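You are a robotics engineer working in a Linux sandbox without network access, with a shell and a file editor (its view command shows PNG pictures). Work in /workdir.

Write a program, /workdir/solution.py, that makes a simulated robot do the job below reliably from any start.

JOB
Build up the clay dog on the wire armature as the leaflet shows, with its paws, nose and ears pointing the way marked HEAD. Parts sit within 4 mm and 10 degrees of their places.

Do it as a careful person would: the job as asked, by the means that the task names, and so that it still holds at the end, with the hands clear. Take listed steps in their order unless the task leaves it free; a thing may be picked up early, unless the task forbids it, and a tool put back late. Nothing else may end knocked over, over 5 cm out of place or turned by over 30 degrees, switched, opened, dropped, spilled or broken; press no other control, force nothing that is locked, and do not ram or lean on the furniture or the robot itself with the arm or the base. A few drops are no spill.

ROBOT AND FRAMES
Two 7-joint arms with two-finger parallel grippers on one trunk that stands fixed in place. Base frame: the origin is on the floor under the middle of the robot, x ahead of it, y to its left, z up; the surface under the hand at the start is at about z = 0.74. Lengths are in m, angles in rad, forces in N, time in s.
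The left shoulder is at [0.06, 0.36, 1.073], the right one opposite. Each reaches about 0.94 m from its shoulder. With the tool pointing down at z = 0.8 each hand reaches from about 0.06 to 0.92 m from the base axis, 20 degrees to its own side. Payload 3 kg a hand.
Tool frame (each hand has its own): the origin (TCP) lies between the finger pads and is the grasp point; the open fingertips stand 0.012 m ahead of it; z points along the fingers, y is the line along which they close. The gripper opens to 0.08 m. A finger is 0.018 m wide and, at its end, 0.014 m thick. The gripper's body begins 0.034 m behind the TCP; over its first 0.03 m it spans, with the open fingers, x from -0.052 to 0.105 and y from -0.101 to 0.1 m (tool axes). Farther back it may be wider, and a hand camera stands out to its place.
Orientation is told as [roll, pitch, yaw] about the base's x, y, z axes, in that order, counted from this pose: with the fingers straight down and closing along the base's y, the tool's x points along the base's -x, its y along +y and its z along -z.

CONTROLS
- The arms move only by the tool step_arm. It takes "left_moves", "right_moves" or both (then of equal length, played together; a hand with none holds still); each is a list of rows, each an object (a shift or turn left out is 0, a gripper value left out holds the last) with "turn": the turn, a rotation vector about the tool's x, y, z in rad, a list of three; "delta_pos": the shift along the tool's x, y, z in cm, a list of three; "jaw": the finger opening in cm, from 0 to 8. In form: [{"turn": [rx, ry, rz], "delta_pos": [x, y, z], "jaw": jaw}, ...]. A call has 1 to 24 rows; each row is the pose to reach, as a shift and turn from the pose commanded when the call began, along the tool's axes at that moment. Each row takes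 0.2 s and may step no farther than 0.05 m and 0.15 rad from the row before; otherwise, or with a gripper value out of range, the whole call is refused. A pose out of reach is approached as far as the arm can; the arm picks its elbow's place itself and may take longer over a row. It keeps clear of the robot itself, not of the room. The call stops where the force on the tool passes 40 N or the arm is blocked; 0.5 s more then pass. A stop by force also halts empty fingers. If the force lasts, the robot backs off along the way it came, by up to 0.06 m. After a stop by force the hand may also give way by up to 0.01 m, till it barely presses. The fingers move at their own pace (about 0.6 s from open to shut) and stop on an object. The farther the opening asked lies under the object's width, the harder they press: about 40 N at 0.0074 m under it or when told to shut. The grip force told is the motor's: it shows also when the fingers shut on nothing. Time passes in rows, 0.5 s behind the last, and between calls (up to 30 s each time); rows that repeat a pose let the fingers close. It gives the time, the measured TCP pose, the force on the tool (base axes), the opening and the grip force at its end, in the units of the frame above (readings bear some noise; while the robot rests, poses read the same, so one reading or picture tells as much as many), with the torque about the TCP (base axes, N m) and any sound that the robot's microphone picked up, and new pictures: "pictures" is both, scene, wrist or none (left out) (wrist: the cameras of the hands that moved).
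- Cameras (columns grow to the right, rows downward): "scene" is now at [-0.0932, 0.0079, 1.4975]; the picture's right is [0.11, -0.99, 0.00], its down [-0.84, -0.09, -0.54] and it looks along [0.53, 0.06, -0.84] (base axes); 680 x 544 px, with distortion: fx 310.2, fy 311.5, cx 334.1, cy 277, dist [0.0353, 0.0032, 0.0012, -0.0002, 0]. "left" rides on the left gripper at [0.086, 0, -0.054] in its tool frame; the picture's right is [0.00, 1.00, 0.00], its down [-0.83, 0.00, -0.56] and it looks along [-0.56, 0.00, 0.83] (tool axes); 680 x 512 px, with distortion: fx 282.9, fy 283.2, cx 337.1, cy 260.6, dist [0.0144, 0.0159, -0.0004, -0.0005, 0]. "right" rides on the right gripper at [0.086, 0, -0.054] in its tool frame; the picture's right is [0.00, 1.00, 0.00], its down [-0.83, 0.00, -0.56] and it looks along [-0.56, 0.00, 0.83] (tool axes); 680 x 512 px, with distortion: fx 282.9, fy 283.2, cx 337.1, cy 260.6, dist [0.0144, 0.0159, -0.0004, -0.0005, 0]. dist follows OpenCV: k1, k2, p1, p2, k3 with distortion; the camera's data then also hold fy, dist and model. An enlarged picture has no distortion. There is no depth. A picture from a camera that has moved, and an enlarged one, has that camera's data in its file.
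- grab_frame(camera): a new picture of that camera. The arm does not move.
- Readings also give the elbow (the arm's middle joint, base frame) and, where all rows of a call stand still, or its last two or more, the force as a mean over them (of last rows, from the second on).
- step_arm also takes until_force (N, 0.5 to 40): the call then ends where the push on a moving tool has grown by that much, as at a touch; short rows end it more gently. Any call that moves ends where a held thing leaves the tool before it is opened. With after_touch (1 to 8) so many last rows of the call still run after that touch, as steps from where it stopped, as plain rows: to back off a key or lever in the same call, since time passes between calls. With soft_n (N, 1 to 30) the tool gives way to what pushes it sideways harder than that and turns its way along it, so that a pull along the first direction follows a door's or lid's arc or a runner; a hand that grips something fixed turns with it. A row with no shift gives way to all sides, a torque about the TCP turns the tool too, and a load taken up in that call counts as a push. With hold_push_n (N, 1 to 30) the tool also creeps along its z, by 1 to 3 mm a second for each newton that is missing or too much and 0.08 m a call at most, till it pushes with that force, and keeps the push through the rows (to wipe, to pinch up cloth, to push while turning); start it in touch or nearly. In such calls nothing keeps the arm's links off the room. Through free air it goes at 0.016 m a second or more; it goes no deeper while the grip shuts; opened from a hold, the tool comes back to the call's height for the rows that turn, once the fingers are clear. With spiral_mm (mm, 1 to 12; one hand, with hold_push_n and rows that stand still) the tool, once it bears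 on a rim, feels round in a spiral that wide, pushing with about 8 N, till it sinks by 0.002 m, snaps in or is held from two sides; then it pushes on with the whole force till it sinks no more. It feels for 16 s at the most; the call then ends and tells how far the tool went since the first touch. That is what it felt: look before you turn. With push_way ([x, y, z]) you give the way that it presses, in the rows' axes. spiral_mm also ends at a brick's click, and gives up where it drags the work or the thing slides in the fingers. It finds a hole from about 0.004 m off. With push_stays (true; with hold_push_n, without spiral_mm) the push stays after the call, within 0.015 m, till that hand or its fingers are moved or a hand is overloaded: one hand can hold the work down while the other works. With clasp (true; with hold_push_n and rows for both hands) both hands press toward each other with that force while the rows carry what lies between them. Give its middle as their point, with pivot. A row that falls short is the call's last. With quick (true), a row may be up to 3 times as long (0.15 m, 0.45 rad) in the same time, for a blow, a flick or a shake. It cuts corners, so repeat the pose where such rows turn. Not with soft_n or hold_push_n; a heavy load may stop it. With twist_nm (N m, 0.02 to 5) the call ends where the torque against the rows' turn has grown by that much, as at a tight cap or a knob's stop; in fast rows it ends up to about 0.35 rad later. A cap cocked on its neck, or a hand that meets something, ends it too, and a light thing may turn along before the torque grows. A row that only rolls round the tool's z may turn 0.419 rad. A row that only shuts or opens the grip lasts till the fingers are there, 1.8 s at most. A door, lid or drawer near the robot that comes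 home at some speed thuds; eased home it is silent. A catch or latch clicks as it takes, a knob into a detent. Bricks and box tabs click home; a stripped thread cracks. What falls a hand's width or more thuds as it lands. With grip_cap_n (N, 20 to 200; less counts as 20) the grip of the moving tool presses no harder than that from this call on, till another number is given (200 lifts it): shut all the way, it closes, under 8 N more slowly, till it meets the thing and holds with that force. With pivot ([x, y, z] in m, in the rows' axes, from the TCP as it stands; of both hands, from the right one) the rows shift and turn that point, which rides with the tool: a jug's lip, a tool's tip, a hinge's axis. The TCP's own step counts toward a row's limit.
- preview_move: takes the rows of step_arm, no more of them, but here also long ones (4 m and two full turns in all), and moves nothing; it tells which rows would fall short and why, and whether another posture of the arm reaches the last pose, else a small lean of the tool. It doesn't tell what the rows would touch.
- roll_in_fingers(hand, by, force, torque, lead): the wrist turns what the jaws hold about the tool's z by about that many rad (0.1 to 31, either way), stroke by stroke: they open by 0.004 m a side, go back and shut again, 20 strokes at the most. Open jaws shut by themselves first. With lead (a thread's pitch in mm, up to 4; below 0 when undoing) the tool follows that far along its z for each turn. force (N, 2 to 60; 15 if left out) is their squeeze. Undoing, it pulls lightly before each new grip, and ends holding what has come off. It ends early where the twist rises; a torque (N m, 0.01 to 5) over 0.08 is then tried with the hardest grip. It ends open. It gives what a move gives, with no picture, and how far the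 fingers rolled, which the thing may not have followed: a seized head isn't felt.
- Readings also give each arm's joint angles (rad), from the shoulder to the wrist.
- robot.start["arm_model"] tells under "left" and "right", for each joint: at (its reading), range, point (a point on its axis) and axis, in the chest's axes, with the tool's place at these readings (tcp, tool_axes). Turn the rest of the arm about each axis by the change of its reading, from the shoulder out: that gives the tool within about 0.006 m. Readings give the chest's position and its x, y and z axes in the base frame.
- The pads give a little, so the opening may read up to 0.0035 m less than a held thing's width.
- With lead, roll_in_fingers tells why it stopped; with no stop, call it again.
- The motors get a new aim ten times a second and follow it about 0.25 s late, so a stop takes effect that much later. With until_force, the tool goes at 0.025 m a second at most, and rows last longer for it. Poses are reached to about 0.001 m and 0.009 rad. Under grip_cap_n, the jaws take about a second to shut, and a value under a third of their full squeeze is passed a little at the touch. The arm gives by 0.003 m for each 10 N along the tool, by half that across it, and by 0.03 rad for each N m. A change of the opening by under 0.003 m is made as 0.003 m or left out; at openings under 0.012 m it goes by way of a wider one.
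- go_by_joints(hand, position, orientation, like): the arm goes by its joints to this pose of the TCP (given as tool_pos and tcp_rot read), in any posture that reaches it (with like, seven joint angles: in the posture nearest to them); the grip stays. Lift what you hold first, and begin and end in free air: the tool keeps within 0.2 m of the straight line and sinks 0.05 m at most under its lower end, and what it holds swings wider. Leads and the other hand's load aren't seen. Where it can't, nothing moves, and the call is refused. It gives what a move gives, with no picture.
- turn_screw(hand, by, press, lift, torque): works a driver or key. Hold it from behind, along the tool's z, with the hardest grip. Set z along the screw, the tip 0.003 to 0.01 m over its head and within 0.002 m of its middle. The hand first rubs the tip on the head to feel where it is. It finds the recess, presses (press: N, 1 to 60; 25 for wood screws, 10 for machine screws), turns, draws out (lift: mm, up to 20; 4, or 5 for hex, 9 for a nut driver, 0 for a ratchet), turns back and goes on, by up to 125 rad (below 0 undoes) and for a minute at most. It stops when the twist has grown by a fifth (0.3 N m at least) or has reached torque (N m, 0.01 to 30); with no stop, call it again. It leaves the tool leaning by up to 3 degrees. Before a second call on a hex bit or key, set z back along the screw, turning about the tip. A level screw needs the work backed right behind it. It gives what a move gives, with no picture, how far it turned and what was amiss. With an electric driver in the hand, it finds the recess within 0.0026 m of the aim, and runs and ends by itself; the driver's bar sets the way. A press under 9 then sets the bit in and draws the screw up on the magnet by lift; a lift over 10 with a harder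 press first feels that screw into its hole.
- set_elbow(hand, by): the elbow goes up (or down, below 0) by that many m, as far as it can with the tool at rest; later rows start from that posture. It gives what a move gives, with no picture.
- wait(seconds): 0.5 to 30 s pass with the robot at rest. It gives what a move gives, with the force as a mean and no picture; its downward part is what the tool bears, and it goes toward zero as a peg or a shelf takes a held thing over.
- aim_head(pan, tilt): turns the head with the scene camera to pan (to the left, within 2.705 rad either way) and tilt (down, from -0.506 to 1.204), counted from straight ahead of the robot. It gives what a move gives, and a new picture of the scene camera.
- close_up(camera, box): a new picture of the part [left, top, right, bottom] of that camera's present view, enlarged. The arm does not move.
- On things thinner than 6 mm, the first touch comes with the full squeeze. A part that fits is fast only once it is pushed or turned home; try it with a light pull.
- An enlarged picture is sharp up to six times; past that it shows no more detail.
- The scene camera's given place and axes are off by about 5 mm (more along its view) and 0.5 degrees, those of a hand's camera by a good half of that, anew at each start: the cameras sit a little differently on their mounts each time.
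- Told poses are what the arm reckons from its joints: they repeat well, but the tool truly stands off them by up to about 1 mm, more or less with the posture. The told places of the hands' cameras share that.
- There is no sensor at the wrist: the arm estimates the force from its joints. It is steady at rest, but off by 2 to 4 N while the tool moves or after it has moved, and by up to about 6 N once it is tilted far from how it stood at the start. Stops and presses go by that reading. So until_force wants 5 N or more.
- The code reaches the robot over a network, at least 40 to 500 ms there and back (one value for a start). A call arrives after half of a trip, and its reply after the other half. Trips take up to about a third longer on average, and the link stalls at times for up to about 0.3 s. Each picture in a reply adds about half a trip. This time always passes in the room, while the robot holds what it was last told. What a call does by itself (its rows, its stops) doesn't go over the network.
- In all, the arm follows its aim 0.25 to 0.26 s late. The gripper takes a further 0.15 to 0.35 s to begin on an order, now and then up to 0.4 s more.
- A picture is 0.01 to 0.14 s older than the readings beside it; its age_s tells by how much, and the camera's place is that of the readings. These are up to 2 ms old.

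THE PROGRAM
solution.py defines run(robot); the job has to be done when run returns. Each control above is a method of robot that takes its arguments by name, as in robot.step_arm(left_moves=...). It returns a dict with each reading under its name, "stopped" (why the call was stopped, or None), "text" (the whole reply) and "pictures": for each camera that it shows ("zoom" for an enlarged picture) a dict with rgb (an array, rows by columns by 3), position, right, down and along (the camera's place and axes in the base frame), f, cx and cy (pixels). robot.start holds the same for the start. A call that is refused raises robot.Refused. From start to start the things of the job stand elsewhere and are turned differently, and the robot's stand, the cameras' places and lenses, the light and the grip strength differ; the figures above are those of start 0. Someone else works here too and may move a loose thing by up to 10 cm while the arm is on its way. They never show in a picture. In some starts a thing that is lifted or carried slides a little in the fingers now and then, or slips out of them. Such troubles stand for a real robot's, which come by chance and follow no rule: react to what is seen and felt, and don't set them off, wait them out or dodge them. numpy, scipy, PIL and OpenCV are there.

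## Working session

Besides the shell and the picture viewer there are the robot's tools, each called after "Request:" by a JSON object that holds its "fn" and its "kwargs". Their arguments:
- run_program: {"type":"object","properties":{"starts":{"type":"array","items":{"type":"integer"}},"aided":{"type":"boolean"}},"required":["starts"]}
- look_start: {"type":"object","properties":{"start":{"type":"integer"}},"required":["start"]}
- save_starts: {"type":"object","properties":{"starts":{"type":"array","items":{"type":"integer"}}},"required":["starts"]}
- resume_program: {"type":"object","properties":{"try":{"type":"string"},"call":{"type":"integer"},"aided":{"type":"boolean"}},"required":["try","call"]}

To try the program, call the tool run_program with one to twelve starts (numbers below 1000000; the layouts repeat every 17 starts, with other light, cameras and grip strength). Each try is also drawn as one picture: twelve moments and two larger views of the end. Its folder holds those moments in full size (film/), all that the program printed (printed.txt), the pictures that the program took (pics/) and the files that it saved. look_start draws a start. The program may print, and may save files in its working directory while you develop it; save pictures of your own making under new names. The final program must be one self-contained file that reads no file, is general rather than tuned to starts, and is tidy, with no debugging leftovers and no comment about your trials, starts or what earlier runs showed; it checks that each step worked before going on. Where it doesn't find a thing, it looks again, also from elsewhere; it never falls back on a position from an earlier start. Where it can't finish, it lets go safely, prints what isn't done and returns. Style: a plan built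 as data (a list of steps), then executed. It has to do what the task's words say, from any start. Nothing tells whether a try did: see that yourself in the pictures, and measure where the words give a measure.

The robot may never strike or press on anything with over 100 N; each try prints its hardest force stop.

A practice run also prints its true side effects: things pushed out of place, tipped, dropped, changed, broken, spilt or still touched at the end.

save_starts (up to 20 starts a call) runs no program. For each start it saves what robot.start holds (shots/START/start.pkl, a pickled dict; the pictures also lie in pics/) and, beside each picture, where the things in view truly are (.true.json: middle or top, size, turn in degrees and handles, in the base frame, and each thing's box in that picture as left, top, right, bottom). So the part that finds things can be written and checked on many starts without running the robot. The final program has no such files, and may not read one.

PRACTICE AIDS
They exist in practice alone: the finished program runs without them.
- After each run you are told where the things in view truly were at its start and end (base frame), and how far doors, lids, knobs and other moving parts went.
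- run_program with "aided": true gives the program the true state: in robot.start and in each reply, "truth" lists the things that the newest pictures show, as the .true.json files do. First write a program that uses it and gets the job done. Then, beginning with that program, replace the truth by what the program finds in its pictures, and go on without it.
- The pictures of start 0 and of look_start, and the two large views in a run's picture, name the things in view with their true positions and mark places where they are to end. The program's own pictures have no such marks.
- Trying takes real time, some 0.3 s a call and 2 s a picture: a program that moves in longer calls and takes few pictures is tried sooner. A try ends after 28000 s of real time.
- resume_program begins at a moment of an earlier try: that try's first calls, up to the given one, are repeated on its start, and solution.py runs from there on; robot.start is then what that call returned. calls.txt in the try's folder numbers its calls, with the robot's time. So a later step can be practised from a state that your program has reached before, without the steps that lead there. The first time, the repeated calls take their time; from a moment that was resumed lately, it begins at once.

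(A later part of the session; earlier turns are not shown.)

```bash
cd /workdir; cat src/f_scene.py src/m_robot.py
```

```text
# ------------------------------------------------------------------------------------------- scene

class Relief:
    """A map of heights in cells of 1 mm."""

    def __init__(self, heights):
        self.heights, self.wider = heights, {}

    @classmethod
    def level(cls, height):
        return cls(np.full(np.round(1000 * (AREA[1] - AREA[0])).astype(int), height, np.float32))

    def cells(self, points):
        index = (1000 * (points[..., :2] - AREA[0]) + 0.5).astype(np.int32)
        return index[..., 0].clip(0, len(self.heights) - 1), index[..., 1].clip(0, self.heights.shape[1] - 1)

    def at(self, points):
        return self.heights[self.cells(points)]

    def plus(self, *clouds):
        heights = self.heights.copy()
        for points in clouds:
            np.maximum.at(heights, self.cells(points), points[:, 2].astype(np.float32))
        return Relief(heights)

    def fill(self, corners, height):
        cv2.fillConvexPoly(self.heights, cv2.convexHull(np.stack(self.cells(corners)[::-1], 1)), height)
        self.wider.clear()

    def widened(self, margin):
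        if margin not in self.wider:
            self.wider[margin] = Relief(cv2.dilate(self.heights, disc(1000 * margin)))
        return self.wider[margin]

    def hides(self, target, eye):
        """Whether something stands between the eye and the surroundings of the target."""
        ray = target + np.outer(np.arange(0.045, 0.4, 0.004), unit(eye - target))
        return (self.at(ray) > ray[:, 2]).sum() > 2

    def touches(self, centres, radii):
        """For each set of balls, whether one of them reaches down into the relief."""
        spots = centres[:, :, None] + radii[:, None, None] * sphere(900)[420:]
        return (self.widened(0.006).at(spots) > spots[..., 2]).any((1, 2))


def armature_blocks(margin=0.0):
    """Points on the bottom and top of each wire and of each piece of the post."""
    blocks = [(foot, 0.0013, 0.0013, 0, WIRE_TOP) for foot in WIRES] + [(POST, *block) for block in POST_BLOCKS]
    return [foot + grid(np.linspace(-1, 1, 20) * (x + margin), np.linspace(-1, 1, 20) * (y + margin),
                        [bottom - margin, top + margin]).reshape(-1, 3) for foot, x, y, bottom, top in blocks]


def prism(corners, top):
    return np.array([[*corner, height] for corner in corners for height in np.linspace(TABLE, top, 9)])


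def dog_skin(shapes, steps):
    """Points on the parts of these steps when they are in place, in the armature's frame."""
    return np.vstack([shapes[step.part].skin + np.array(seat) / 1000 for step in steps for seat in step.seats])


class Scene:
    """What is known of the table: the fixed things, the loose parts, the parts already built in, and the
    spots where there has been trouble."""

    def __init__(self, pictures, armature, shapes):
        self.armature, self.shapes = armature, shapes
        self.loose, self.built, self.strays, self.screens = [], [], np.zeros((0, 3)), []
        self.troubled = []
        self.ground = Relief.level(TABLE)
        cells = grid(*map(np.arange, *AREA, [0.003] * 2), [TABLE + 0.006])[:, :, 0]
        table, mat, clay = (share_of_views(pictures, cells, test) for test in (
            lambda picture: picture.ground == 1, lambda picture: picture.ground == 2, lambda picture: picture.clay > 2))

        def patches(mask, core=True):
            labels, count = ndimage.label(ndimage.binary_opening(mask, np.ones((5, 5))))
            return [cells[(labels == label) & core][:, :2].astype(np.float32) for label in range(1, count + 1)]
        self.edge = cv2.convexHull(max(patches(table + mat + clay > 0.7), key=len))
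        for patch in patches(mat > 0.5):
            middle, size, angle = cv2.minAreaRect(patch)
            if min(size) > 0.06 and self.room(middle) > 0:
                corners = cv2.boxPoints((middle, (size[0] + 0.005, size[1] + 0.005), angle))
                self.ground.fill(corners, MAT_TOP)
                self.screens += [prism(side, MAT_TOP) for side in zip(corners, np.roll(corners, 1, 0))]
        self.ground.fill(apply(armature, BOARD), BOARD_TOP)
        covered = (table + mat < 0.2) & (self.ground.widened(0.01).at(cells) < BOARD_TOP - 0.001)
        for patch in patches(covered, ndimage.binary_opening(covered & (clay < 0.5), np.ones((2, 2)))):
            patch = patch[[max(self.room(spot), self.room(spot - [0.2, 0])) > 0.012 for spot in patch]]
            if len(patch) > 150:
                self.add_tall(cv2.convexHull(patch[patch[:, 0] < patch[:, 0].min() + 0.22])[:, 0])

    def add_tall(self, corners):
        """Adds a tall thing with that footprint. The leaflet and the plaster cast are known by their width."""
        front = unit(min(np.roll(corners, -1, 0) - corners, key=lambda side: side[1]))
        axes = turn_z(np.arctan2(front[1], front[0]))
        along, depth = (corners @ axes[:2, :2]).T
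        foot = along[depth < depth.min() + 0.02]
        if abs(np.ptp(foot) - PLINTH[0]) < 0.015:
            top = pose(axes, axes @ [foot.min() + np.ptp(foot) / 2, depth.min() + PLINTH[1] / 2, TABLE + PLINTH[2]])
            cast = Relief.level(TABLE).plus(*[apply(top, dog_skin(self.shapes, PLAN) * [way, 1, 1]) for way in (1, -1)])
            self.ground.fill(corners, top[2, 3])
            self.ground = Relief(np.maximum(self.ground.heights, cast.widened(0.005).heights))
        else:
            lean = LEAFLET_LEAN * (abs(np.ptp(foot) - LEAFLET_WIDTH) < 0.07)
            for height in np.arange(0, TALLEST - TABLE - 0.025, 0.01):
                self.ground.fill(corners + lean * height * axes[:2, 1], TABLE + 0.03 + height)
        self.screens.append(prism(corners, TALLEST))

    def room(self, spot):
        """How far a spot lies within the table's edge."""
        return cv2.pointPolygonTest(self.edge, (float(spot[0]), float(spot[1])), True)

    def askew(self, frame):
        """By how much a pose is turned away from HEAD."""
        return heading(inverse(self.armature) @ frame)

    def called(self, name):
        return [part for part in self.loose if part.shape.name == name]

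    def relief(self, without=None):
        """The heights of everything, with one loose part left out."""
        skins = [part.skin for part in self.loose + self.built if part is not without]
        return self.ground.plus(self.strays, apply(self.armature, np.vstack(armature_blocks())), *skins)

    def free_spots(self, place, near=False):
        """Level spots, within easy reach or near by, where the part from a place could be set down."""
        heights = place.relief.widened(0.003).heights[::5, ::5]
        cells = np.dstack([AREA[0] + 0.005 * grid(*map(np.arange, heights.shape)), heights])
        level = ndimage.distance_transform_edt(ndimage.morphological_gradient(heights, 3) < 0.001) * 0.005
        clear = ndimage.distance_transform_edt(heights < MAT_TOP + 0.012) * 0.005
        aside = (np.abs(cells[..., :2] - [0.46, 0]) - [0.1, 0.3]).clip(0).sum(2)
        away = np.linalg.norm((cells - apply(place.frame, place.shape.centre))[..., :2], axis=2)
        merit = np.minimum(clear, 0.13) - 0.3 * aside - 0.02 * (heights > TABLE + 0.005) - 0.6 * near * away
        usable = (level > place.shape.radius + 0.01) & (heights < MAT_TOP + 0.001)
        usable &= away < 0.2 if near else aside < 0.25
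        for spot in self.troubled:
            usable &= np.linalg.norm((cells - spot)[..., :2], axis=2) > 0.06
        spots = []
        for spot in cells[usable][np.argsort(-merit[usable])]:
            if all(np.linalg.norm(spot - other) > 0.12 - 0.05 * near for other in spots) and self.room(spot) > 0.08:
                spots.append(spot)
                if len(spots) == 4:
                    break
        return spots

    def mark_blind(self, picture, target=None):
        """Marks in a picture what the fixed things and the dog may hide, of all or of a target."""
        blocks = [apply(self.armature, block) for block in armature_blocks(0.002)]
        for points in self.screens + blocks + [part.skin for part in self.built]:
            if target is None or (points.mean(0) - target)[:2] @ unit((picture.eye - target)[:2]) > 0.008:
                picture.blind |= picture.silhouette(points)
        picture.blind &= picture.ground != 1

    def carve(self, pictures, low, high):
        """The small cubes off the board, between two corners, that look like clay in all the pictures."""
        cells = grid(*map(np.arange, low, high, [0.003] * 2), [0]).reshape(-1, 3)
        cells[:, 2] = self.ground.widened(0.003).at(cells)
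        cells = cells[cells[:, 2] < BOARD_TOP - 0.001].astype(np.float32)
        found = []
        for height in np.arange(TABLE + 0.003, TABLE + 0.095, 0.003):
            cubes = cells[cells[:, 2] < height - 0.002] * [1, 1, 0] + height * UP
            free, clay = np.zeros((2, len(cubes)), int)
            for picture in pictures:
                pixels, depth = picture.project(cubes)
                shown = picture.shows(pixels)
                free += shown & (picture.nearest(picture.gap, pixels) * depth > 0.001 * picture.focal)
                clay += shown & (picture.nearest(picture.clay, pixels) > 2)
                cubes, free, clay = cubes[free < 2], free[free < 2], clay[free < 2]
            found.append(cubes[clay >= 3 + 5 * free])
        return np.vstack(found)

    def unexplained(self, pictures, cubes):
        """The cubes that look like clay where neither a known part nor the board or the table's rim shows."""
        cubes = cubes[[self.room(cube) > 0.008 for cube in cubes]]
        board, votes = prism(apply(self.armature, BOARD)[:, :2], BOARD_TOP), np.zeros(len(cubes))
        for picture in pictures:
            known = (picture.blind | picture.silhouette(board)).astype(np.uint8)
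            for part in self.loose:
                part.shape.draw(known, picture.project(apply(part.frame, part.shape.vertices))[0])
            pixels, depth = picture.project(cubes)
            apart = picture.nearest(cv2.distanceTransform(1 - known, cv2.DIST_L2, 3), pixels) * depth / picture.focal
            votes += picture.shows(pixels) & (picture.nearest(picture.clay, pixels) > 2) & (apart > 0.002)
        return cubes[votes >= 2]

    def survey(self, pictures, low, high, target=None):
        """Finds anew the loose parts between two corners, and the pins and whatever else is there."""
        def within(points):
            return ((points[..., :2] > low) & (points[..., :2] < high)).all(-1)
        for picture in pictures:
            self.mark_blind(picture, target)
        cubes = self.carve(pictures, low - 0.03, high + 0.03)
        self.loose = [part for part in self.loose if not within(part.centre)]
        for part in self.loose:
            cubes = apart_from(part, cubes)
        pending, rest = lumps(cubes), np.zeros((0, 3))
        while pending:
            lump = pending.pop()
            part = recognise(lump, pictures, self.shapes.values(), self.ground) if within(lump).any() else None
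            if part is None or len(apart_from(part, lump)) > 0.95 * len(lump):
                rest = np.vstack([rest, lump[within(lump)]])
            else:
                self.loose.append(part)
                pending += lumps(apart_from(part, lump))
        self.strays = np.vstack([self.strays[~within(self.strays)], self.unexplained(pictures, rest) + 0.001 * UP])


# ------------------------------------------------------------------------------------------ motion

class Trouble(Exception):
    """An attempt has failed in a way that another attempt may mend."""


class Unfinished(Exception):
    """The job cannot be carried on."""


class Body:
    """Moves the arms and takes pictures."""

    def __init__(self, robot):
        self.robot, self.reading = robot, robot.start
        self.arms = {hand: Arm(robot.start, hand) for hand in SIDE}
        self.cameras = {hand: Camera(robot.start["pictures"][hand]) for hand in SIDE}
        self.parked = set()

    def tool(self, hand):
        rotation = Rotation.from_euler("xyz", self.reading[hand + "_tcp_rot"]).as_matrix()
        return pose(rotation @ POINTING_DOWN, self.reading[hand + "_tool_pos"])

    def opening(self, hand):
        return self.reading[hand + "_grip_width"]

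    def holds(self, hand):
        return self.opening(hand) > 0.004 and self.reading[hand + "_grip_force"] > 5

    def joints(self, hand):
        return np.array(self.reading[hand + "_joint angles"])

    def wait(self, seconds=0.5):
        self.reading = self.robot.wait(seconds=seconds)

    def slide(self, hand, *goals, step=0.04, jaw=None, **options):
        """Moves in straight lines through the goals. Gives the reason for a stop, or None."""
        self.parked.discard(hand)
        corners = (self.tool(hand),) + goals
        way = np.concatenate([between(start, goal, step) for start, goal in zip(corners, goals)])
        for first in range(0, len(way), 22):
            rows = [{"turn": turn_vector(row[:3, :3]).tolist(), "delta_pos": (100 * row[:3, 3]).tolist()}
                    for row in inverse(self.tool(hand)) @ way[first:first + 22]]
            if jaw is not None:
                rows[0]["jaw"] = 100 * float(min(jaw, FULL_OPEN))
            self.reading = self.robot.step_arm(**{hand + "_moves": rows}, **options)
            if self.reading["stopped"]:
                return self.reading["stopped"]
        return None

    def reach(self, hand, *goals, **options):
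        """Slides through the goals, and makes sure that the last one is reached."""
        for way in (goals, goals[-1:]):
            stopped = self.slide(hand, *way, **options)
            miss = inverse(goals[-1]) @ self.tool(hand)
            if stopped:
                break
            if np.linalg.norm(miss[:3, 3]) < 0.002 and np.linalg.norm(turn_vector(miss[:3, :3])) < 0.02:
                return
        raise Trouble(f"the {hand} hand did not get there: {stopped or 'out of reach'}")

    def come_down(self, hand, joints, tool, height, **options):
        """Goes by way of a posture at travel height to that height over a pose."""
        self.travel(hand, joints)
        clear, goal = way_up(self.arms[hand], tool[None])[0, 0], raised(tool, height)
        self.reach(hand, *([clear] if clear[2, 3] > goal[2, 3] else []), goal, **options)

    def set_jaw(self, hand, opening):
        row = {"jaw": 100 * float(min(opening, FULL_OPEN))}
        self.reading = self.robot.step_arm(**{hand + "_moves": [row]}, grip_cap_n=GRIP_FORCE)
        self.wait()

    def rise(self, hand):
        """Goes straight up until the hand is clear of all that stands on the table."""
        tool = self.tool(hand)
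        if tool[2, 3] < TRAVEL - 0.03:
            return self.slide(hand, *way_up(self.arms[hand], tool[None])[0])
        return None

    def swing(self, hand, joints):
        """Goes by the joints to a posture at travel height, if need be by way of easier ones."""
        self.parked.discard(hand)
        arm = self.arms[hand]
        home = arm.best(pose(facing(0), [[0.5, 0.3 * SIDE[hand], TRAVEL + 0.05]]))[0][0]
        stops = [np.r_[home[:6], end[6]] for end in (self.joints(hand), joints)]
        routes = [joints], [home, joints], stops + [(stops[1] + joints) / 2, joints]

        def overreach(route):
            return arm.overreach(np.linspace([self.joints(hand)] + route[:-1], route, 12).reshape(-1, 7)).max() // 0.01
        for route in sorted(routes, key=overreach):
            try:
                for stop in route:
                    goal = arm.forward(stop[None])[0][0]
                    angles = Rotation.from_matrix(goal[:3, :3] @ POINTING_DOWN).as_euler("xyz")
                    self.reading = self.robot.go_by_joints(hand=hand, position=goal[:3, 3].tolist(),
                                                           orientation=angles.tolist(), like=stop.tolist())
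                    if self.reading["stopped"]:
                        raise Trouble(f"the {hand} arm was stopped on its way: {self.reading['stopped']}")
                return
            except self.robot.Refused:
                continue
        raise Trouble(f"the {hand} arm found no way")

    def park(self, hand):
        if hand not in self.parked:
            self.rise(hand)
            self.swing(hand, self.arms[hand].parked)
            self.parked.add(hand)

    def travel(self, hand, joints):
        """Takes one arm to a posture at travel height, with the other out of the way."""
        self.rise(hand)
        self.park(OTHER[hand])
        self.swing(hand, joints)

    def picture(self, hand, target, radius, fingers=False):
        """An enlarged picture of a ball around the target; the fingers are left out unless asked for."""
        camera, tool = self.cameras[hand], self.tool(hand)
        box = camera.box(apply(inverse(tool), target), radius, fingers)
        shot = self.robot.close_up(camera=hand, box=box)["pictures"]["zoom"]
        return Picture(shot, camera, (tool, self.opening(hand)) if fingers else None)

    def viewpoints(self, target, count, relief, elevations=(42, 55, 75)):
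        """Hands and postures at travel height that see the target from directions far apart."""
        options = []
        for hand, arm in self.arms.items():
            tools, ways = [], []
            for elevation in np.radians(elevations):
                for azimuth in np.radians(np.arange(0, 360, 30)):
                    axes = facing(azimuth, max(np.radians(52) - elevation, 0))
                    offset = axes @ CAMERA_AT
                    way = np.array([np.cos(azimuth), np.sin(azimuth), -np.tan(elevation)])
                    eye = target + way * (TRAVEL + offset[2] - target[2]) / way[2]
                    within = 0.2 < (eye - offset)[0] < 0.78 and abs(eye[1]) < 0.66
                    if within and not (relief and relief.hides(target, eye)):
                        tools.append(pose(axes, eye - offset))
                        ways.append(unit(way))
            if tools:
                joints, strain = arm.best(np.array(tools))
                strain[arm.cramped(joints)] = np.inf
                options += [(hand, *option) for option in zip(joints, strain, ways) if option[1] < 4]
        chosen = []
        while options and len(chosen) < count:
            def merit(option):
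                hand, _, strain, way = option
                apart = min([np.linalg.norm(way - other[3]) for other in chosen], default=1)
                new_hand = bool(chosen) and all(hand != other[0] for other in chosen)
                return apart + 0.5 * way[2] - 0.06 * strain - 0.12 * new_hand
            chosen.append(options.pop(int(np.argmax([merit(option) for option in options]))))
        return [(hand, joints) for hand, joints, _, _ in chosen]

    def look(self, targets, radius, count, relief=None, **options):
        """Pictures of each target from several sides, taken along a short round."""
        views = [(*view, target) for target in targets
                 for view in self.viewpoints(target, count, relief, **options)]
        pictures = []
        while views:
            effort = [np.abs(joints - self.joints(hand)).max() + 9 * (hand in self.parked)
                      for hand, joints, _ in views]
            hand, joints, target = views.pop(int(np.argmin(effort)))
            try:
                self.travel(hand, joints)
            except Trouble:
                continue
            self.wait()
            pictures.append(self.picture(hand, target, radius))
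        return pictures


def way_up(arm, tools):
    """For each tool pose the corners of its way to travel height: straight up, then over to the top."""
    clear = raised(tools, np.maximum(1.1 - tools[:, 2, 3], 0.02))
    return np.stack([clear, arm.above(tools)], 1)
```

```bash
cd /workdir; cat src/k_plan.py
```

```text
# ------------------------------------------------------------------------------------ choosing grips

Move = namedtuple("Move", "cost grip width opening start goal hand joints", defaults=[None, None])


def hand_skin(boxes, spacing):
    """Rows of: a point on the hand, the normal there, and the way that it moves as the fingers open."""
    rows = []
    for low, high, finger in boxes:
        lines = [np.linspace(start, end, int((end - start) / spacing) + 2) for start, end in zip(low, high)]
        for axis in range(3):
            for side, level in ((-1, low[axis]), (1, high[axis])):
                face = grid(*lines[:axis], [level], *lines[axis + 1:]).reshape(-1, 3)
                rows.append(np.c_[face, np.tile([*side * np.eye(3)[axis], 0, finger / 2, 0], (len(face), 1))])
    return np.vstack(rows)


FINGER_SKIN, BODY_SKIN = hand_skin(HAND[:4], 0.004), hand_skin(HAND[4:], 0.009)
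TWIST = 0.15
ROUGH_SKIN = np.vstack([FINGER_SKIN[::5], BODY_SKIN[::11]])
TOOL_AXES = np.concatenate([
    (turn_z(np.radians(np.arange(0, 360, step)))[:, None] @ turn([np.radians(roll), 0, 0])
     @ turn(np.outer(np.radians(np.arange(0, 360, 15)), [0, 1, 0])) @ POINTING_DOWN).reshape(-1, 3, 3)
    for roll, step in [(0, 7.5)] + [(side * roll, 15) for roll in range(15, 90, 15) for side in (-1, 1)]])


@lru_cache(maxsize=4000)
def contacts(shape, index):
    """The best grips on a part with these tool axes: tool poses in its frame, widths and costs.

    A grip is good if the part gets no narrower between the pads when it slides or twists."""
    axes = TOOL_AXES[index]
    (x, y, z), normals = ((shape.skin - shape.centre) @ axes).T, shape.normals @ axes
    across, along = np.arange(x.min() - 0.006, x.max() + 0.006, 0.003), z.min() + np.arange(-0.012, 0.035, 0.003)
    pad_middles, means, overhang, cover = grid(across, along + 0.002), [], [], 0
    for side in (1, -1):
        on = side * normals[:, 1] > -0.1
        in_line, ahead = np.abs(x[on] - across[:, None]) < 0.009, z[on, None] - along
        weights = in_line * np.exp(side * y[on] / 0.0005)
        twisted = np.exp(side * TWIST * circle(6) @ [x, z] / 0.0005)
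        values = np.vstack([np.ones(len(x)), side * y, x, z, x ** 2 + z ** 2, *normals.T[::2], twisted])[:, on]
        on_pad = (np.abs(ahead - 0.002) < 0.01).astype(float)
        sums = np.stack([weights @ (value[:, None] * on_pad) for value in values], 2)
        cover = cover + in_line * np.abs(normals[on, 1]) @ on_pad / 250
        means.append(sums[..., 1:] / (sums[..., :1] + 1e-90))
        overhang.append(0.0005 * np.log((weights @ (ahead < -0.008) + 1e-90) / (sums[..., 0] + 1e-90)))
    means = np.array(means)
    depth, spot = means[..., 0], means[..., 1:3]
    width = (depth.sum(0) + 0.001).clip(0.001)
    slope = np.linalg.norm(means[..., 4:6], axis=-1).max(0)
    twist = (TWIST / 2 - 0.0005 * np.log(means[..., 6:] + 1e-90).sum(0).min(-1) / width / TWIST).clip(0, 1)
    near, far = ((width - cv2.erode(width, disc(cells))) / (0.006 * cells) for cells in (1, 2))
    wedge = np.maximum(near, np.linalg.norm(means[..., 4:6].mean(0), axis=-1))
    patch = np.sqrt(np.abs(means[..., 3] - (spot ** 2).sum(-1))).mean(0)
    off_pad = np.abs(spot.mean(0) - pad_middles).max(-1) / 0.0095
    lever = np.linalg.norm(spot.mean(0), axis=-1)
    cost = (slope / 0.17) ** 3 + (twist / 0.125) ** 3 + np.minimum((wedge / 0.16) ** 3, 22 * wedge) + 12 * far ** 2
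    cost += 2 * np.exp(-patch / 0.004) + 1.5 * off_pad ** 4 + 2.5 * (1 - np.minimum(cover, 1)) ** 2
    cost += 1.2e6 * shape.volume * lever + 150 * (width - 0.058).clip(0)
    usable = (slope < 0.5) & (twist < 0.3) & (off_pad < 0.9) & (width > 0.008) & (width < 0.072)
    usable &= np.max(overhang, 0) < 0.002
    points = np.dstack([pad_middles[..., 0], (depth[0] - depth[1]) / 2, pad_middles[..., 1] - 0.002])[usable]
    return points @ axes.T + shape.centre, width[usable], cost[usable]


def alike(first, second):
    """Whether two grips put the fingers and the hand in much the same place."""
    return all(np.linalg.norm(apply(first, skin[:, :3]) - apply(second, skin[:, :3]), axis=1).max() < most
               for skin, most in ((FINGER_SKIN, 0.0045), (BODY_SKIN, 0.015)))


def loosened(move, grip):
    """Whether a held part has twisted, or has slid to where the pads no longer hold it surely."""
    axes, change = move.grip[:3, :3], inverse(move.grip) @ grip
    points, _, costs = contacts(move.start.shape, int((TOOL_AXES * axes).sum((1, 2)).argmax()))
    near = np.linalg.norm((points - grip[:3, 3]) @ axes[:, ::2], axis=1) < 0.0022
    slid = np.linalg.norm(change[[0, 2], 3]) > 0.0025 and not (costs[near] < SURE).any()
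    return slid or np.linalg.norm(turn_vector(change[:3, :3])) > 0.35


class Place:
    """A pose of a part among other things, to which the hand comes straight down.

    Where the hand cannot come low enough, the part may be let go up to "drop" above that pose. At a seat,
    the wire or peg enters when the part is still "entry" above it. Tool poses like the shunned ones,
    with which an attempt has failed, are avoided."""

    MARGINS = {0.0045: 0, 0.003: 0.7, 0.0015: 2.2}

    def __init__(self, shape, frame, relief, shunned=(), drop=0.0, entry=0.0):
        self.shape, self.frame, self.relief, self.drop, self.entry = shape, frame, relief, drop, entry
        self.shunned = [tool[:3, :3] for tool in shunned
                        if np.linalg.norm(tool[:3, 3] - apply(frame, shape.centre)) < shape.radius + 0.02]

    @property
    def choosy(self):
        """Whether so few attempts have failed here that a doubtful grip is still worth taking anew."""
        return len(self.shunned) < 3

    @cached_property
    def own(self):
        return Relief.level(0).plus(apply(self.frame, self.shape.skin))

    def awkwardness(self, axes):
        """The cost of the hand's lean here, for tool axes in the part's frame. Atop the dog it may lie level."""
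        axes = self.frame[:3, :3] @ axes
        _, roll, upright = axes[:, 2].T
        cost = 2.5 * (1 + upright) + 12 * roll ** 2
        for other in self.shunned:
            cost += 4 * ((axes * other).sum((1, 2)) > 2.85)
        flattest = 0.05 if self.entry and self.frame[2, 3] > 0.98 else -0.47
        return np.where((upright < flattest) & (np.abs(roll) < 0.43), cost, np.inf)

    def covered(self):
        """Whether something lies on the part."""
        skin = apply(self.frame, self.shape.skin)
        return (self.relief.at(skin) > np.maximum(skin[:, 2] + 0.004, MAT_TOP + 0.01)).mean() > 0.05

    def lift(self, relief, skin, axes, points, openings):
        """How much higher the hand would have to be for its skin to clear the relief by 2 mm."""
        rotation = self.frame[:3, :3] @ axes
        skin = skin[skin[:, 3:6] @ rotation[2] < -0.01]
        spots = apply(self.frame, points)[:, None] + skin[:, :3] @ rotation.T
        spots += openings[:, None, None] * (skin[:, 6:] @ rotation.T)
        return ((relief.at(spots) - spots[..., 2]).max(1) + 0.002).clip(0)

    def judge(self, axes, points, widths, drop):
        """For grips with the same tool axes: their cost here, the opening needed and the drop."""
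        result = np.tile([np.inf, 0, 0], (len(points), 1))
        needed = np.maximum(self.lift(self.relief.widened(0.0015), FINGER_SKIN, axes, points, widths),
                            self.lift(self.relief.widened(0.006), BODY_SKIN, axes, points, widths))
        live = (needed <= drop) & (self.lift(self.own.widened(0.003), BODY_SKIN, axes, points, widths) == 0)
        for margin, penalty in self.MARGINS.items():
            for extra in (0.003, 0.011):
                chosen = np.flatnonzero(live & (result[:, 0] > penalty + 250 * needed))
                openings = np.minimum(widths[chosen] + 2 * margin + extra, FULL_OPEN)
                fingers = (FINGER_SKIN, axes, points[chosen], openings)
                drops = np.maximum(needed[chosen], self.lift(self.relief.widened(margin), *fingers))
                costs = penalty + 250 * drops
                better = (drops <= drop) & (costs < result[chosen, 0])
                better &= self.lift(self.own.widened(margin), *fingers) == 0
                result[chosen[better]] = np.c_[costs, openings, drops][better]
        return result.T

    def postures(self, arm, grips):
        """For each grip the posture at travel height from which the arm comes down, and the cost."""
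        tools = self.frame @ grips
        clear, top = np.swapaxes(way_up(arm, tools), 0, 1)
        joints, strain = arm.best(tools)
        joints, rising = arm.follow(joints, [clear, top], 0.1)
        strain = np.max([strain, rising, arm.follow(joints, [clear, tools], 0.005, self.relief)[1]], 0)
        return joints, np.where(strain < 4.5, 0.5 * strain, np.inf)


class Nearby(Place):
    """A place close to where a part lies, with another side of it up. On its way there the part stays low."""

    def __init__(self, start, up, spot):
        rotation = righting(start.frame[:3, :3] @ up) @ start.frame[:3, :3]
        super().__init__(start.shape, start.shape.resting(rotation, spot), start.relief, drop=0.003)
        self.start = start

    @cached_property
    def way(self):
        """The poses through which the part passes, from above where it lies to above here."""
        about = pose(position=self.shape.centre)
        first, last = self.start.frame @ about, self.frame @ about
        frames = np.vstack([first[None], between(first, last, 0.03, 0.35)]) @ inverse(about)
        skins = apply(frames, self.shape.skin[::5])
        return raised(frames, (self.relief.widened(0.006).at(skins) - skins[..., 2]).max() + 0.025)

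    def postures(self, arm, grips):
        first, last = (np.swapaxes(way_up(arm, place.frame @ grips), 0, 1) for place in (self.start, self))
        way = np.concatenate([first[:1], self.way[:, None] @ grips, [self.frame @ grips], last])
        joints, strain = arm.follow(self.start.postures(arm, grips)[0], way, 0.005, self.relief)
        hands = apply(way.reshape(-1, 4, 4), BODY_SKIN[::3, :3]).reshape(len(way), len(grips), -1, 3)
        strain[(self.relief.widened(0.006).at(hands) > hands[..., 2]).any((0, 2))] = np.inf
        return joints, np.where(strain < 4.5, 0.5 * strain, np.inf)


class Anywhere(Place):
    """A way of lying on a bare table, at a spot that is still to be chosen."""

    BARE = Relief.level(TABLE)

    def __init__(self, shape, rotation, drop):
        super().__init__(shape, shape.resting(rotation, np.r_[AREA.mean(0), TABLE]), self.BARE, drop=drop)

    def postures(self, arm, grips):
        return np.zeros((len(grips), 7)), np.zeros(len(grips))


def find_move(arms, start, goal, limit):
    """The cheapest move of a part from one place to the other; None if none costs less than the limit."""
    leans = start.awkwardness(TOOL_AXES) + goal.awkwardness(TOOL_AXES)
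    best = None
    for batch in np.array_split(np.argsort(leans), len(leans) // 120):
        moves = []
        for index in batch[leans[batch] + 2 < limit]:
            axes, (points, widths, costs) = TOOL_AXES[index], contacts(start.shape, index)
            costs = costs + leans[index]
            least = costs.copy()
            for place, drop in ((goal, goal.drop), (start, 0)):
                drops = place.lift(place.relief.widened(0.0015), ROUGH_SKIN, axes, points, widths)
                least += np.where(drops <= drop, 250 * drops, np.inf)
            kept = np.argsort(least)[:min(20, (least + 1 < limit).sum())]
            if len(kept):
                points, widths = points[kept], widths[kept]
                here, openings, _ = start.judge(axes, points, widths, 0)
                costs = costs[kept] + here + goal.judge(axes, points, widths, goal.drop)[0]
                pick = costs.argmin()
                if costs[pick] + 0.5 < limit:
                    moves.append(Move(costs[pick], pose(axes, points[pick]), widths[pick], openings[pick], start, goal))
        for hand, arm in arms.items() if moves else ():
            grips = np.array([move.grip for move in moves])
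            joints, costs = start.postures(arm, grips)
            costs += goal.postures(arm, grips)[1] + [move.cost for move in moves]
            pick = costs.argmin()
            if costs[pick] < limit:
                limit, best = costs[pick], moves[pick]._replace(cost=costs[pick], hand=hand, joints=joints[pick])
    return best


def cheapest_move(arms, starts, goals, limit):
    best = None
    for start, goal in product(starts, goals):
        best = find_move(arms, start, goal, best.cost if best else limit) or best
    return best


def best_spot(arms, first, onward, goals, spots, limit):
    """Where and which way round to set a part down, for a move like the first one and then like the onward one.

    "goals" gives the goals of that onward move for each place."""
    start, rest, shape = first.start, first.goal.frame[:3, :3], first.start.shape
    best, least = None, np.inf
    for index, spot in enumerate(sorted(spots, key=lambda spot: SIDE[first.hand] * spot[1] < -0.2)):
        for angle in heading(start.frame @ pose(rest.T)) + (np.array([0, 2, 1, 3]) + index / 2) * np.pi / 2:
            stage = Place(shape, shape.resting(turn_z(angle) @ rest, spot), start.relief, drop=first.goal.drop)
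            move = find_move(arms, start, stage, min(limit, first.cost + least))
            excess = move.cost - first.cost if move else np.inf
            if move and onward:
                second = cheapest_move(arms, [stage], goals(stage), min(limit, onward.cost + least - excess))
                excess += second.cost - onward.cost if second else np.inf
            if excess < least:
                best, least = move, excess
            if least < 1.5 + 0.5 * index:
                return best
    return best


def find_staging(arms, start, goals, spots, limit, depth=1, detours=(), rests=None):
    """A move that sets a part down on a free spot, such that one of the goals can be reached after it
    is set down at most "depth" times. Without goals any way of lying will do.

    A way of lying costs extra if it is wobbly, or if earlier detours have led to it more than once."""
    shape, trials = start.shape, {}
    for rest, firmness in rests or shape.rests:
        repeats = sum(place.shape is shape and place.frame[2, :3] @ rest[2] > 0.98 for place in detours)
        trials[Anywhere(shape, rest, min(0.02 * firmness, 0.012))] = max(1 / firmness - 4, 0) + 8 * max(repeats - 1, 0)
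    firsts = {trial: find_move(arms, start, trial, limit - extra) for trial, extra in trials.items()}
    for remaining in range(depth, 0, -1):
        onward = {trial: cheapest_move(arms, [trial], goals, limit) for trial, extra in trials.items()
                  if firsts[trial] or remaining > 1 and not extra}
        ways = {trial: firsts[trial].cost + trials[trial] + (move.cost if move else 0)
                for trial, move in onward.items() if firsts[trial] and (move or not goals)}
        for trial in sorted(ways, key=ways.get)[:3]:
            move = best_spot(arms, firsts[trial], onward[trial], lambda stage: goals, spots, limit)
            if move:
                return move
        goals = [trial for trial, move in onward.items() if move]
        trials = {trial: extra for trial, extra in trials.items() if trial not in goals}
        if not goals:
            break
    return None


def find_tipping(arms, start, spots, limit, detours):
    """A move that lays a part on a side next to the one on which it lies, to settle as it will."""
    sides = righting(circle(12) @ start.frame[:2, :3])
    return find_staging(arms, start, [], spots, limit, 1, detours, [(side, 0.25) for side in sides])


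def first_move(arms, start, goals, limit):
    return next(filter(None, (find_move(arms, start, goal, limit) for goal in goals)), None)


def find_shift(arms, scene, start):
    """A low move that takes a part to a roomier spot near by, if it can rest there much as it does."""
    shape, up = start.shape, start.frame[2, :3]
    goals = [Nearby(start, up, spot) for spot in scene.free_spots(start, near=True)
             if np.linalg.norm((spot - apply(start.frame, shape.centre))[:2]) > 0.025]
    return first_move(arms, start, goals, RISKIEST) if any(rest[2] @ up > 0.9 for rest, _ in shape.rests) else None


def better_sides(start):
    """The sides to turn up on a part: its top if it lies, any flank if it is upside down.

    A part that stands firmly may be let go leaning."""
    up = start.frame[2, :3]
    if up[2] < -0.7:
        return circle(12) @ start.frame[:2, :3]
    lean = max([firmness - 0.2 for rest, firmness in start.shape.rests if rest[2, 2] > 0.9] + [0])
    return [np.cos(lean) * UP + np.sin(lean) * unit(up * [1, 1, 0])] if up[2] < 0.7 else []


def find_easing(arms, scene, start, tries):
    """A move toward a sure grip that risks no long fall: it stays low, or it has a sure grip itself.

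    A part is turned over where it lies, unless that costs far more than on a bare table. Then it is first
    taken to a better spot, as is a part that is hemmed in. With each try, less will do."""
    shape, sides = start.shape, better_sides(start)

    def goals(place):
        spots = scene.free_spots(place, near=True)[:4 if place is start else 1]
        return [Nearby(place, side, spot) for spot in spots for side in sides]
    same = Anywhere(shape, start.frame[:3, :3], 0.005)
    first = find_move(arms, start, same, SURE + tries)
    shift = None if first else find_shift(arms, scene, start)
    onward = cheapest_move(arms, [same], [Anywhere(shape, righting(side), 0.003) for side in sides], RISKIEST)
    for limit in (min(onward.cost + 6 + 2 * tries, RISKIEST), RISKIEST) if onward else ():
        move = first_move(arms, start, goals(start), limit) or shift
        move = move or first and best_spot(arms, first, onward, goals, scene.free_spots(start), limit)
        if move:
            return move
    return shift
```

```bash
cd /workdir; cat src/p_build.py src/z_dev.py
```

```text
# -------------------------------------------------------------------------------------------- work

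class Builder:
    """Carries out the steps of the plan."""

    ATTEMPTS = 12
    SEARCH = np.c_[np.vstack([[0, 0], 0.002 * circle(6)]), np.zeros(7)]

    def __init__(self, robot):
        self.body = Body(robot)
        self.shapes = {name: Shape(name) for name in MODELS}
        self.scene = None
        self.offsets = {hand: np.zeros(3) for hand in SIDE}
        self.shunned = []

    # Looking.

    def overview(self, **options):
        rows = [[np.array([x, y, MAT_TOP]) for y in (-0.4, -0.14, 0.14, 0.4)] for x in (0.34, 0.64, 0.88)]
        return self.body.look(rows[0] + rows[1], 0.24, 4, **options) + self.body.look(rows[2], 0.24, 1, **options)

    def map_table(self):
        for elevations in ((42, 55, 75), (48, 65, 85)):
            pictures = self.overview(elevations=elevations)
            for camera in self.body.cameras.values():
                camera.learn_colour([picture for picture in pictures if picture.camera is camera] or pictures)
            armature = find_armature(pictures)
            if armature is not None:
                break
        else:
            raise Unfinished("the armature was not found")
        self.scene = Scene(pictures, armature, self.shapes)
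        near = {hand: self.near_views(hand) for hand in SIDE}
        self.scene.armature = fit_armature(pictures + sum(near.values(), []), armature, (0.004, 0.002, 0.002))[0]
        for hand, views in near.items():
            self.offsets[hand] = sum(picture.shift for picture in views) / (len(views) + 1) * np.array([1, 1, 0])
        self.scene.survey(pictures, AREA[0] + 0.03, AREA[1] - 0.03)

    def near_views(self, hand):
        """Pictures of the armature from close by, which also show by how much this arm errs there."""
        body, relief = self.body, self.scene.relief()
        place = Place(None, raised(self.scene.armature, 0.06), relief)
        axes = facing(np.arange(6) * np.pi / 3 + np.pi / 6)
        views = pose(axes, axes @ (-0.24 * CAMERA_AXES[:, 2] - CAMERA_AT))
        pictures = []
        for view, joints, cost in zip(views, *place.postures(body.arms[hand], views)):
            blocked = place.lift(relief.widened(0.015), BODY_SKIN, view[:3, :3], view[None, :3, 3], np.zeros(1))
            if cost < 2 and not blocked:
                with suppress(Trouble):
                    body.come_down(hand, joints, place.frame @ view, 0)
                    body.wait()
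                    pictures.append(body.picture(hand, place.frame[:3, 3], 0.11))
        return pictures

    def look_around(self, spot, reach, views=5):
        pictures = self.body.look([spot], reach + 0.025, views, self.scene.relief())
        self.scene.survey(pictures, spot[:2] - reach, spot[:2] + reach, spot if reach < 0.1 else None)
        return pictures

    def find(self, name):
        """The loose parts of that name, seen from close by. If one is not where it was, the search widens."""
        known = partial(self.scene.called, name)
        expected = sum(len(step.seats) for step in PLAN if step.part == name)
        expected -= sum(part.shape.name == name for part in self.scene.built)
        for search in range(4):
            spots, found = [part.centre for part in known()], []
            for spot in spots:
                pictures = self.look_around(spot, 0.06)
                for part in known():
                    if np.abs(part.centre - spot)[:2].max() < 0.06:
                        views = best_views(pictures, part.skin)
                        found.append(best_fit(part.shape, views, spun(part.shape, part.frame)))
                        self.scene.loose[self.scene.loose.index(part)] = found[-1]
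            found = [part for part in known() if part in found]
            if len(found) >= expected or found and search >= 2:
                return found
            if search == 0 and spots:
                for spot in spots:
                    self.look_around(spot, 0.15, 6)
            if search < 3 and (search or len(known()) < expected):
                pictures = self.overview(elevations=np.array([42, 55, 75]) + 4 * search)
                self.scene.survey(pictures, AREA[0] + 0.03, AREA[1] - 0.03)
                for lump in lumps(self.scene.strays)[-3:]:
                    if len(lump) > 30 and len(known()) < expected:
                        self.look_around(lump.mean(0), 0.06, 6)
        raise Unfinished(f"the {name} was not found")

    def measure(self, move, grip):
        """Shows the held part to the other hand's camera from three sides. Gives the true grip."""
        body, hand, other, shape = self.body, move.hand, OTHER[move.hand], move.start.shape
        spot = SHOW_AT * [1, SIDE[hand], 1]
        shown = body.arms[hand].best(pose(facing(0), [spot]))[0][0]
        axes = facing(SIDE[hand] * np.pi / 2, np.radians(60))
        stand = pose(axes, [spot - 0.02 * UP - axes @ (0.235 * CAMERA_AXES[:, 2] + CAMERA_AT)])
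        postures = [np.r_[shown[:6], roll] for roll in (-2.9, -0.8, 1.3)]
        postures = postures if body.joints(hand)[6] < -0.8 else postures[::-1]
        body.travel(hand, postures[0])
        body.swing(other, body.arms[other].best(stand)[0][0])
        pictures = []
        for posture in postures:
            if pictures:
                body.swing(hand, posture)
            pictures.append(self.held_picture(move, grip, other))
        part = fit_held(shape, pictures, grip, spun(shape, inverse(grip)))
        note("measure", shape.name, six(inverse(grip), part.frame), round(part.match, 2))
        if part.match < 0.35:
            raise Trouble(f"the {shape.name} is not seen in the fingers")
        return inverse(part.frame)

    def glance(self, move):
        """The grip as the holding hand's own camera shows it: as meant if in doubt, None if plainly amiss."""
        picture = self.held_picture(move, move.grip, move.hand)
        part = fit_held(move.start.shape, [picture], move.grip, [inverse(move.grip)])
        note("glance", part.shape.name, six(inverse(move.grip), part.frame), round(part.match, 2))
        return inverse(part.frame) if part.match > 0.6 else move.grip if part.match > 0.25 else None

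    def held_picture(self, move, grip, camera):
        """A picture of the held part, taken with the camera of either hand."""
        body, hand, shape = self.body, move.hand, move.start.shape
        body.wait()
        if not body.holds(hand):
            raise Trouble(f"the {shape.name} slipped")
        tool = body.tool(hand)
        picture = body.picture(camera, apply(tool @ inverse(grip), shape.centre), shape.radius + 0.015, camera == hand)
        picture.holder, picture.screen = tool, (tool, body.opening(hand))
        return picture

    def inspect(self, step, frame):
        """Where a part is that has been let go at this pose on the armature; None if it is not there."""
        scene, shape = self.scene, self.shapes[step.part]
        centre = apply(frame, shape.centre)
        pictures = self.body.look([centre], shape.radius + 0.02, 6, scene.relief(), elevations=(24, 33, 42, 55, 75))
        for picture in pictures:
            scene.mark_blind(picture, centre)
        turned = frame @ pose(turn_z(np.radians([0, -15, 15, -35, 35])))
        part = best_fit(shape, pictures, turned, reaches=(0.003, 0.002, 0.0015, 0.001, 0.001),
                        spread=(0.005, 0.005, 0.2, 0.0015, 0.0015, 0.0015), on_clay=True)
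        note("inspect", shape.name, six(frame, part.frame), round(part.match, 2))
        return part if part.match > 0.3 and np.mean([is_there(part, picture) for picture in pictures]) > 0.4 else None

    # Choosing.

    def seats(self, step):
        """The seats of a step that are still empty. Those on another part's pegs follow that part."""
        base = self.scene.armature
        if step.on:
            carrier = next(part for part in self.scene.built if part.shape.name == step.on)
            meant = np.array(next(other for other in PLAN if other.part == step.on).seats[0]) / 1000
            base = carrier.frame @ pose(position=-meant)
        angle = np.clip(self.scene.askew(base), -0.05, 0.05)
        axes = turn_z(angle) @ self.scene.armature[:3, :3]
        return [pose(axes, spot) for spot in apply(base, np.array(step.seats) / 1000)
                if not any(part.shape.name == step.part and np.linalg.norm(part.frame[:3, 3] - spot) < 0.01
                           for part in self.scene.built)]

    def choose(self, step, parts, detours):
        """The next move: to a seat if a good grip allows it, else to the table to make room for one.

        Of a pair, one that does not stand upright goes first, while both seats are still free. The more
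        detours by way of the table have been made, the more leeway is given."""
        scene, arms, shape = self.scene, self.body.arms, self.shapes[step.part]
        starts = [Place(shape, part.frame, scene.relief(part), self.shunned) for part in parts]
        starts = [start for start in starts if not start.covered()]
        lying = [start for start in starts if start.frame[2, 2] < 0.7]
        relief, entry = scene.relief(), step.peg_top / 1000 - step.seats[0][2] / 1000

        def seats(drop, angles=(0,)):
            return [Place(shape, seat @ pose(turn_z(angle)), relief, self.shunned, min(drop, entry / 3), entry)
                    for angle in np.radians(angles) for seat in self.seats(step)]
        leeways = LEEWAYS[min(sum(not isinstance(place, Nearby) for place in detours) // 3, 2):]
        for group in filter(None, [lying, starts]):
            move = cheapest_move(arms, group, seats(LEEWAYS[0][1]), SURE)
            for start in group if len(detours) < 7 else ():
                move = move or find_easing(arms, scene, start, len(detours))
            for limit, drop, depth in leeways:
                goals = seats(drop)
                move = move or cheapest_move(arms, group, goals, limit + 2 * bool(detours))
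                for start in group:
                    move = move or find_staging(arms, start, goals, scene.free_spots(start), limit, depth, detours)
                for goal in seats(drop, [40, -40, 80, -80, 120, -120, 160, -160] * step.spins):
                    move = move or cheapest_move(arms, group, [goal], limit)
                if move:
                    return move
        for start in lying:
            move = find_tipping(arms, start, scene.free_spots(start), LEEWAYS[-1][0], detours)
            if move:
                return move
        distances = [min(cKDTree(part.skin).query(other.skin[::10])[0].min() for part in parts)
                     for other in scene.loose]
        for distance, other in sorted(zip(distances, scene.loose), key=lambda pair: pair[0]):
            move = distance < 0.07 and other not in parts and self.aside(other)
            if move:
                return move
        raise Trouble(f"no grip was found on the {shape.name}")

    def aside(self, part):
        """A move that takes a loose part to a free spot, if there is one."""
        start = Place(part.shape, part.frame, self.scene.relief(part), self.shunned)
        if start.covered():
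            return None
        staging = partial(find_staging, self.body.arms, start, [], self.scene.free_spots(start))
        return staging(SURE) or find_shift(self.body.arms, self.scene, start) or staging(16)

    def hemmed_in(self, step):
        """The loose parts of a step that will be hard to take once the dog stands in the way."""
        scene, arms, shape = self.scene, self.body.arms, self.shapes[step.part]
        dog = scene.ground.plus(apply(scene.armature, dog_skin(self.shapes, PLAN[:PLAN.index(step) + 1])))
        parts = []
        for part in scene.called(step.part):
            away = Anywhere(shape, part.frame[:3, :3], 0.005)
            now = find_move(arms, Place(shape, part.frame, scene.ground), away, 14)
            if now and not find_move(arms, Place(shape, part.frame, dog), away, now.cost + 5):
                parts.append(part)
        return parts

    # Handling.

    def aim(self, hand, tool):
        return pose(position=-self.offsets[hand]) @ tool

    @contextmanager
    def trying(self, tool):
        """Remembers a tool pose as one to avoid if trouble arises with it, and so the spot under it."""
        try:
            yield tool
        except Trouble:
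            self.shunned.append(tool)
            self.scene.troubled.append(tool[:3, 3])
            raise

    def grasp(self, move):
        body, hand, shape = self.body, move.hand, move.start.shape
        part = Part(shape, move.start.frame)
        with self.trying(self.aim(hand, part.frame @ move.grip)) as tool:
            body.come_down(hand, move.joints, tool, 0.1, jaw=move.opening)
            picture = body.picture(hand, part.centre, shape.radius + 0.02, fingers=True)
            self.scene.mark_blind(picture)
            if not is_there(part, picture):
                raise Trouble(f"the {shape.name} is no longer where it was")
            body.reach(hand, raised(tool, 0.015), until_force=8)
            body.reach(hand, tool, step=0.004, until_force=8)
            body.set_jaw(hand, 0)
            note("grasp", round(1e3 * move.width, 1), round(1e3 * body.opening(hand), 1), six(tool, body.tool(hand)))
            if not (-0.0025 if move.start.choosy else -0.005) < body.opening(hand) - move.width < 0.004:
                body.set_jaw(hand, move.opening)
                raise Trouble(f"the fingers missed the {shape.name}")

    def lower(self, move, grip):
        """Lowers the held part to its goal, feeling for the wire or peg if there is one."""
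        body, hand, goal, entry = self.body, move.hand, move.goal, move.goal.entry
        for judged, width in ((grip, body.opening(hand) + 0.001), (move.grip, move.width)):
            cost, opening, drop = goal.judge(judged[:3, :3], judged[None, :3, 3], np.array([width]),
                                             goal.drop + 0.003)[:, 0]
            joints, strain = goal.postures(body.arms[hand], judged[None])
            if cost + strain[0] < np.inf and alike(judged, grip):
                break
        else:
            self.shunned.append(move.start.frame @ move.grip)
            raise Trouble(f"the {goal.shape.name} sits badly in the fingers")
        hover = max(entry, drop) + 0.004
        with self.trying(self.aim(hand, goal.frame @ grip)) as tool:
            if isinstance(goal, Nearby):
                body.reach(hand, *self.aim(hand, goal.way @ grip), step=0.015)
            else:
                body.come_down(hand, joints[0], tool, hover + 0.016)
            for shift in self.SEARCH:
                line = pose(position=shift) @ tool
                body.reach(hand, raised(line, hover), step=0.01)
                note(" hover", six(raised(line, hover), body.tool(hand)))
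                body.slide(hand, raised(line, max(entry - 0.009, drop - 0.001)), step=0.002, until_force=7)
                height = body.tool(hand)[2, 3] - tool[2, 3]
                note(" peck", round(1e3 * (entry - height), 1), body.reading[hand + "_wrist_force"])
                if not body.holds(hand):
                    raise Trouble(f"the {goal.shape.name} slipped")
                if not entry or height < entry - 0.004:
                    break
                body.reach(hand, raised(body.tool(hand), 0.004), step=0.01)
            else:
                return False
            for slack in (0.001, 0.01, 0.01, 0.01):
                if entry and body.tool(hand)[2, 3] > tool[2, 3] + drop + slack:
                    body.slide(hand, raised(line, drop - 0.001), step=0.005, until_force=10)
                    note(" down", round(1e3 * drop), six(raised(line, drop - 0.001), body.tool(hand)))
        self.let_go(hand, opening)
        return True

    def let_go(self, hand, opening):
        self.body.set_jaw(hand, opening)
        self.body.slide(hand, raised(self.body.tool(hand), 0.03), step=0.01)
        self.body.rise(hand)

    def put_back(self, move):
        """Sets a part that is still in the fingers down where it was taken."""
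        body, hand = self.body, move.hand
        if body.holds(hand):
            tool = self.aim(hand, move.start.frame @ move.grip)
            with suppress(Trouble):
                if isinstance(move.goal, Nearby):
                    body.reach(hand, self.aim(hand, move.goal.way[0] @ move.grip), step=0.015)
                else:
                    body.come_down(hand, move.joints, tool, 0.06)
                body.slide(hand, tool, step=0.004, until_force=6)
        self.let_go(hand, move.opening + 0.004)

    def secure(self, move, grip):
        """Gives the grip to go on with, unless it is better to set the part back and take it anew."""
        if move.start.choosy and (grip is None or loosened(move, grip) and not isinstance(move.goal, Nearby)):
            self.shunned.append(move.start.frame @ move.grip)
            raise Trouble(f"the {move.start.shape.name} has shifted in the fingers")
        return move.grip if grip is None else grip

    def carry(self, move):
        """Takes a part that is in the fingers to its goal; if that fails, back to where it was."""
        body, hand, low = self.body, move.hand, isinstance(move.goal, Nearby)
        try:
            body.slide(hand, raised(body.tool(hand), 0.03), step=0.015) or low or body.rise(hand)
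            grip = self.secure(move, self.glance(move))
            for _ in range(3):
                if not low:
                    grip = self.secure(move, self.measure(move, grip))
                if self.lower(move, grip):
                    return
            raise Trouble(f"the {move.start.shape.name} does not go on")
        except (Trouble, body.robot.Refused):
            self.put_back(move)
            raise

    def straighten(self, step, part):
        """Turns a part on its wire or peg until it points the right way. Gives where it is then."""
        scene = self.scene
        for _ in range(7):
            error = scene.askew(part.frame)
            if abs(error) < np.radians(4):
                break
            start, goal = (Place(part.shape, part.frame @ pose(turn_z(angle)), scene.relief(), self.shunned)
                           for angle in (0, np.clip(-error, -1, 1)))
            move = find_move(self.body.arms, start, goal, 20)
            if move is None:
                break
            with suppress(Trouble):
                self.grasp(move)
                self.body.slide(move.hand, self.aim(move.hand, goal.frame @ move.grip), until_force=10)
            self.let_go(move.hand, move.opening)
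            part = self.inspect(step, goal.frame) or part
        return part

    def perform(self, step, move):
        """Makes a move, and notes where the part is afterwards."""
        scene, shape, frame = self.scene, move.goal.shape, move.goal.frame
        note("move", shape.name, "seat" if move.goal.entry else "stage", move)
        self.grasp(move)
        try:
            self.carry(move)
        except Trouble:
            if not (move.goal.entry and self.inspect(step, frame)):
                raise
        scene.loose = [part for part in scene.loose if part.frame is not move.start.frame]
        if not move.goal.entry:
            scene.loose.append(Part(shape, frame))
            return
        part = self.inspect(step, frame)
        if part is None:
            raise Trouble(f"the {shape.name} is not seen on its seat")
        scene.built.append(self.straighten(step, part))

    def prepare(self, step):
        """Moves the parts of a step out of any nook that the growing dog would close."""
        for _ in range(3):
            if not self.hemmed_in(step):
                return
            self.find(step.part)
            for move in filter(None, map(self.aside, self.hemmed_in(step))):
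                with suppress(Trouble):
                    self.perform(step, move)

    def build(self, step):
        """Fills the seats of a step."""
        detours = []
        for _ in range(self.ATTEMPTS * len(step.seats)):
            try:
                note("ATTEMPT", self, step)
                move = self.choose(step, self.find(step.part), detours)
                self.perform(step, move)
                detours = [] if move.goal.entry else detours + [move.goal]
            except Trouble as trouble:
                print(f"Trying again, as {trouble}.")
            if not self.seats(step):
                return
        raise Unfinished(f"the {step.part} could not be put on")

    def withdraw(self):
        for hand in SIDE:
            with suppress(Trouble):
                self.body.rise(hand)
        for hand in SIDE:
            with suppress(Trouble):
                self.body.park(hand)


def run(robot):
    builder, steps = Builder(robot), list(PLAN)
    try:
        builder.withdraw()
        builder.map_table()
        for step in steps:
            builder.prepare(step)
        while steps:
            builder.build(steps[0])
            steps.pop(0)
        crooked = [part.shape.name for part in builder.scene.built
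                   if abs(builder.scene.askew(part.frame)) > np.radians(10)]
        print(f"All parts are on, but not turned straight: {', '.join(crooked)}." if crooked else "The dog is built.")
    except (Unfinished, robot.Refused) as reason:
        print(f"Stopped, as {reason}. Not done: {', '.join(step.part for step in steps)}.")
    builder.withdraw()


def note(*args): pass
def six(a, b): return np.r_[np.degrees(turn_vector((inverse(a) @ b)[:3, :3])), (inverse(a) @ b)[:3, 3] * 1e3].round(1).tolist()
```

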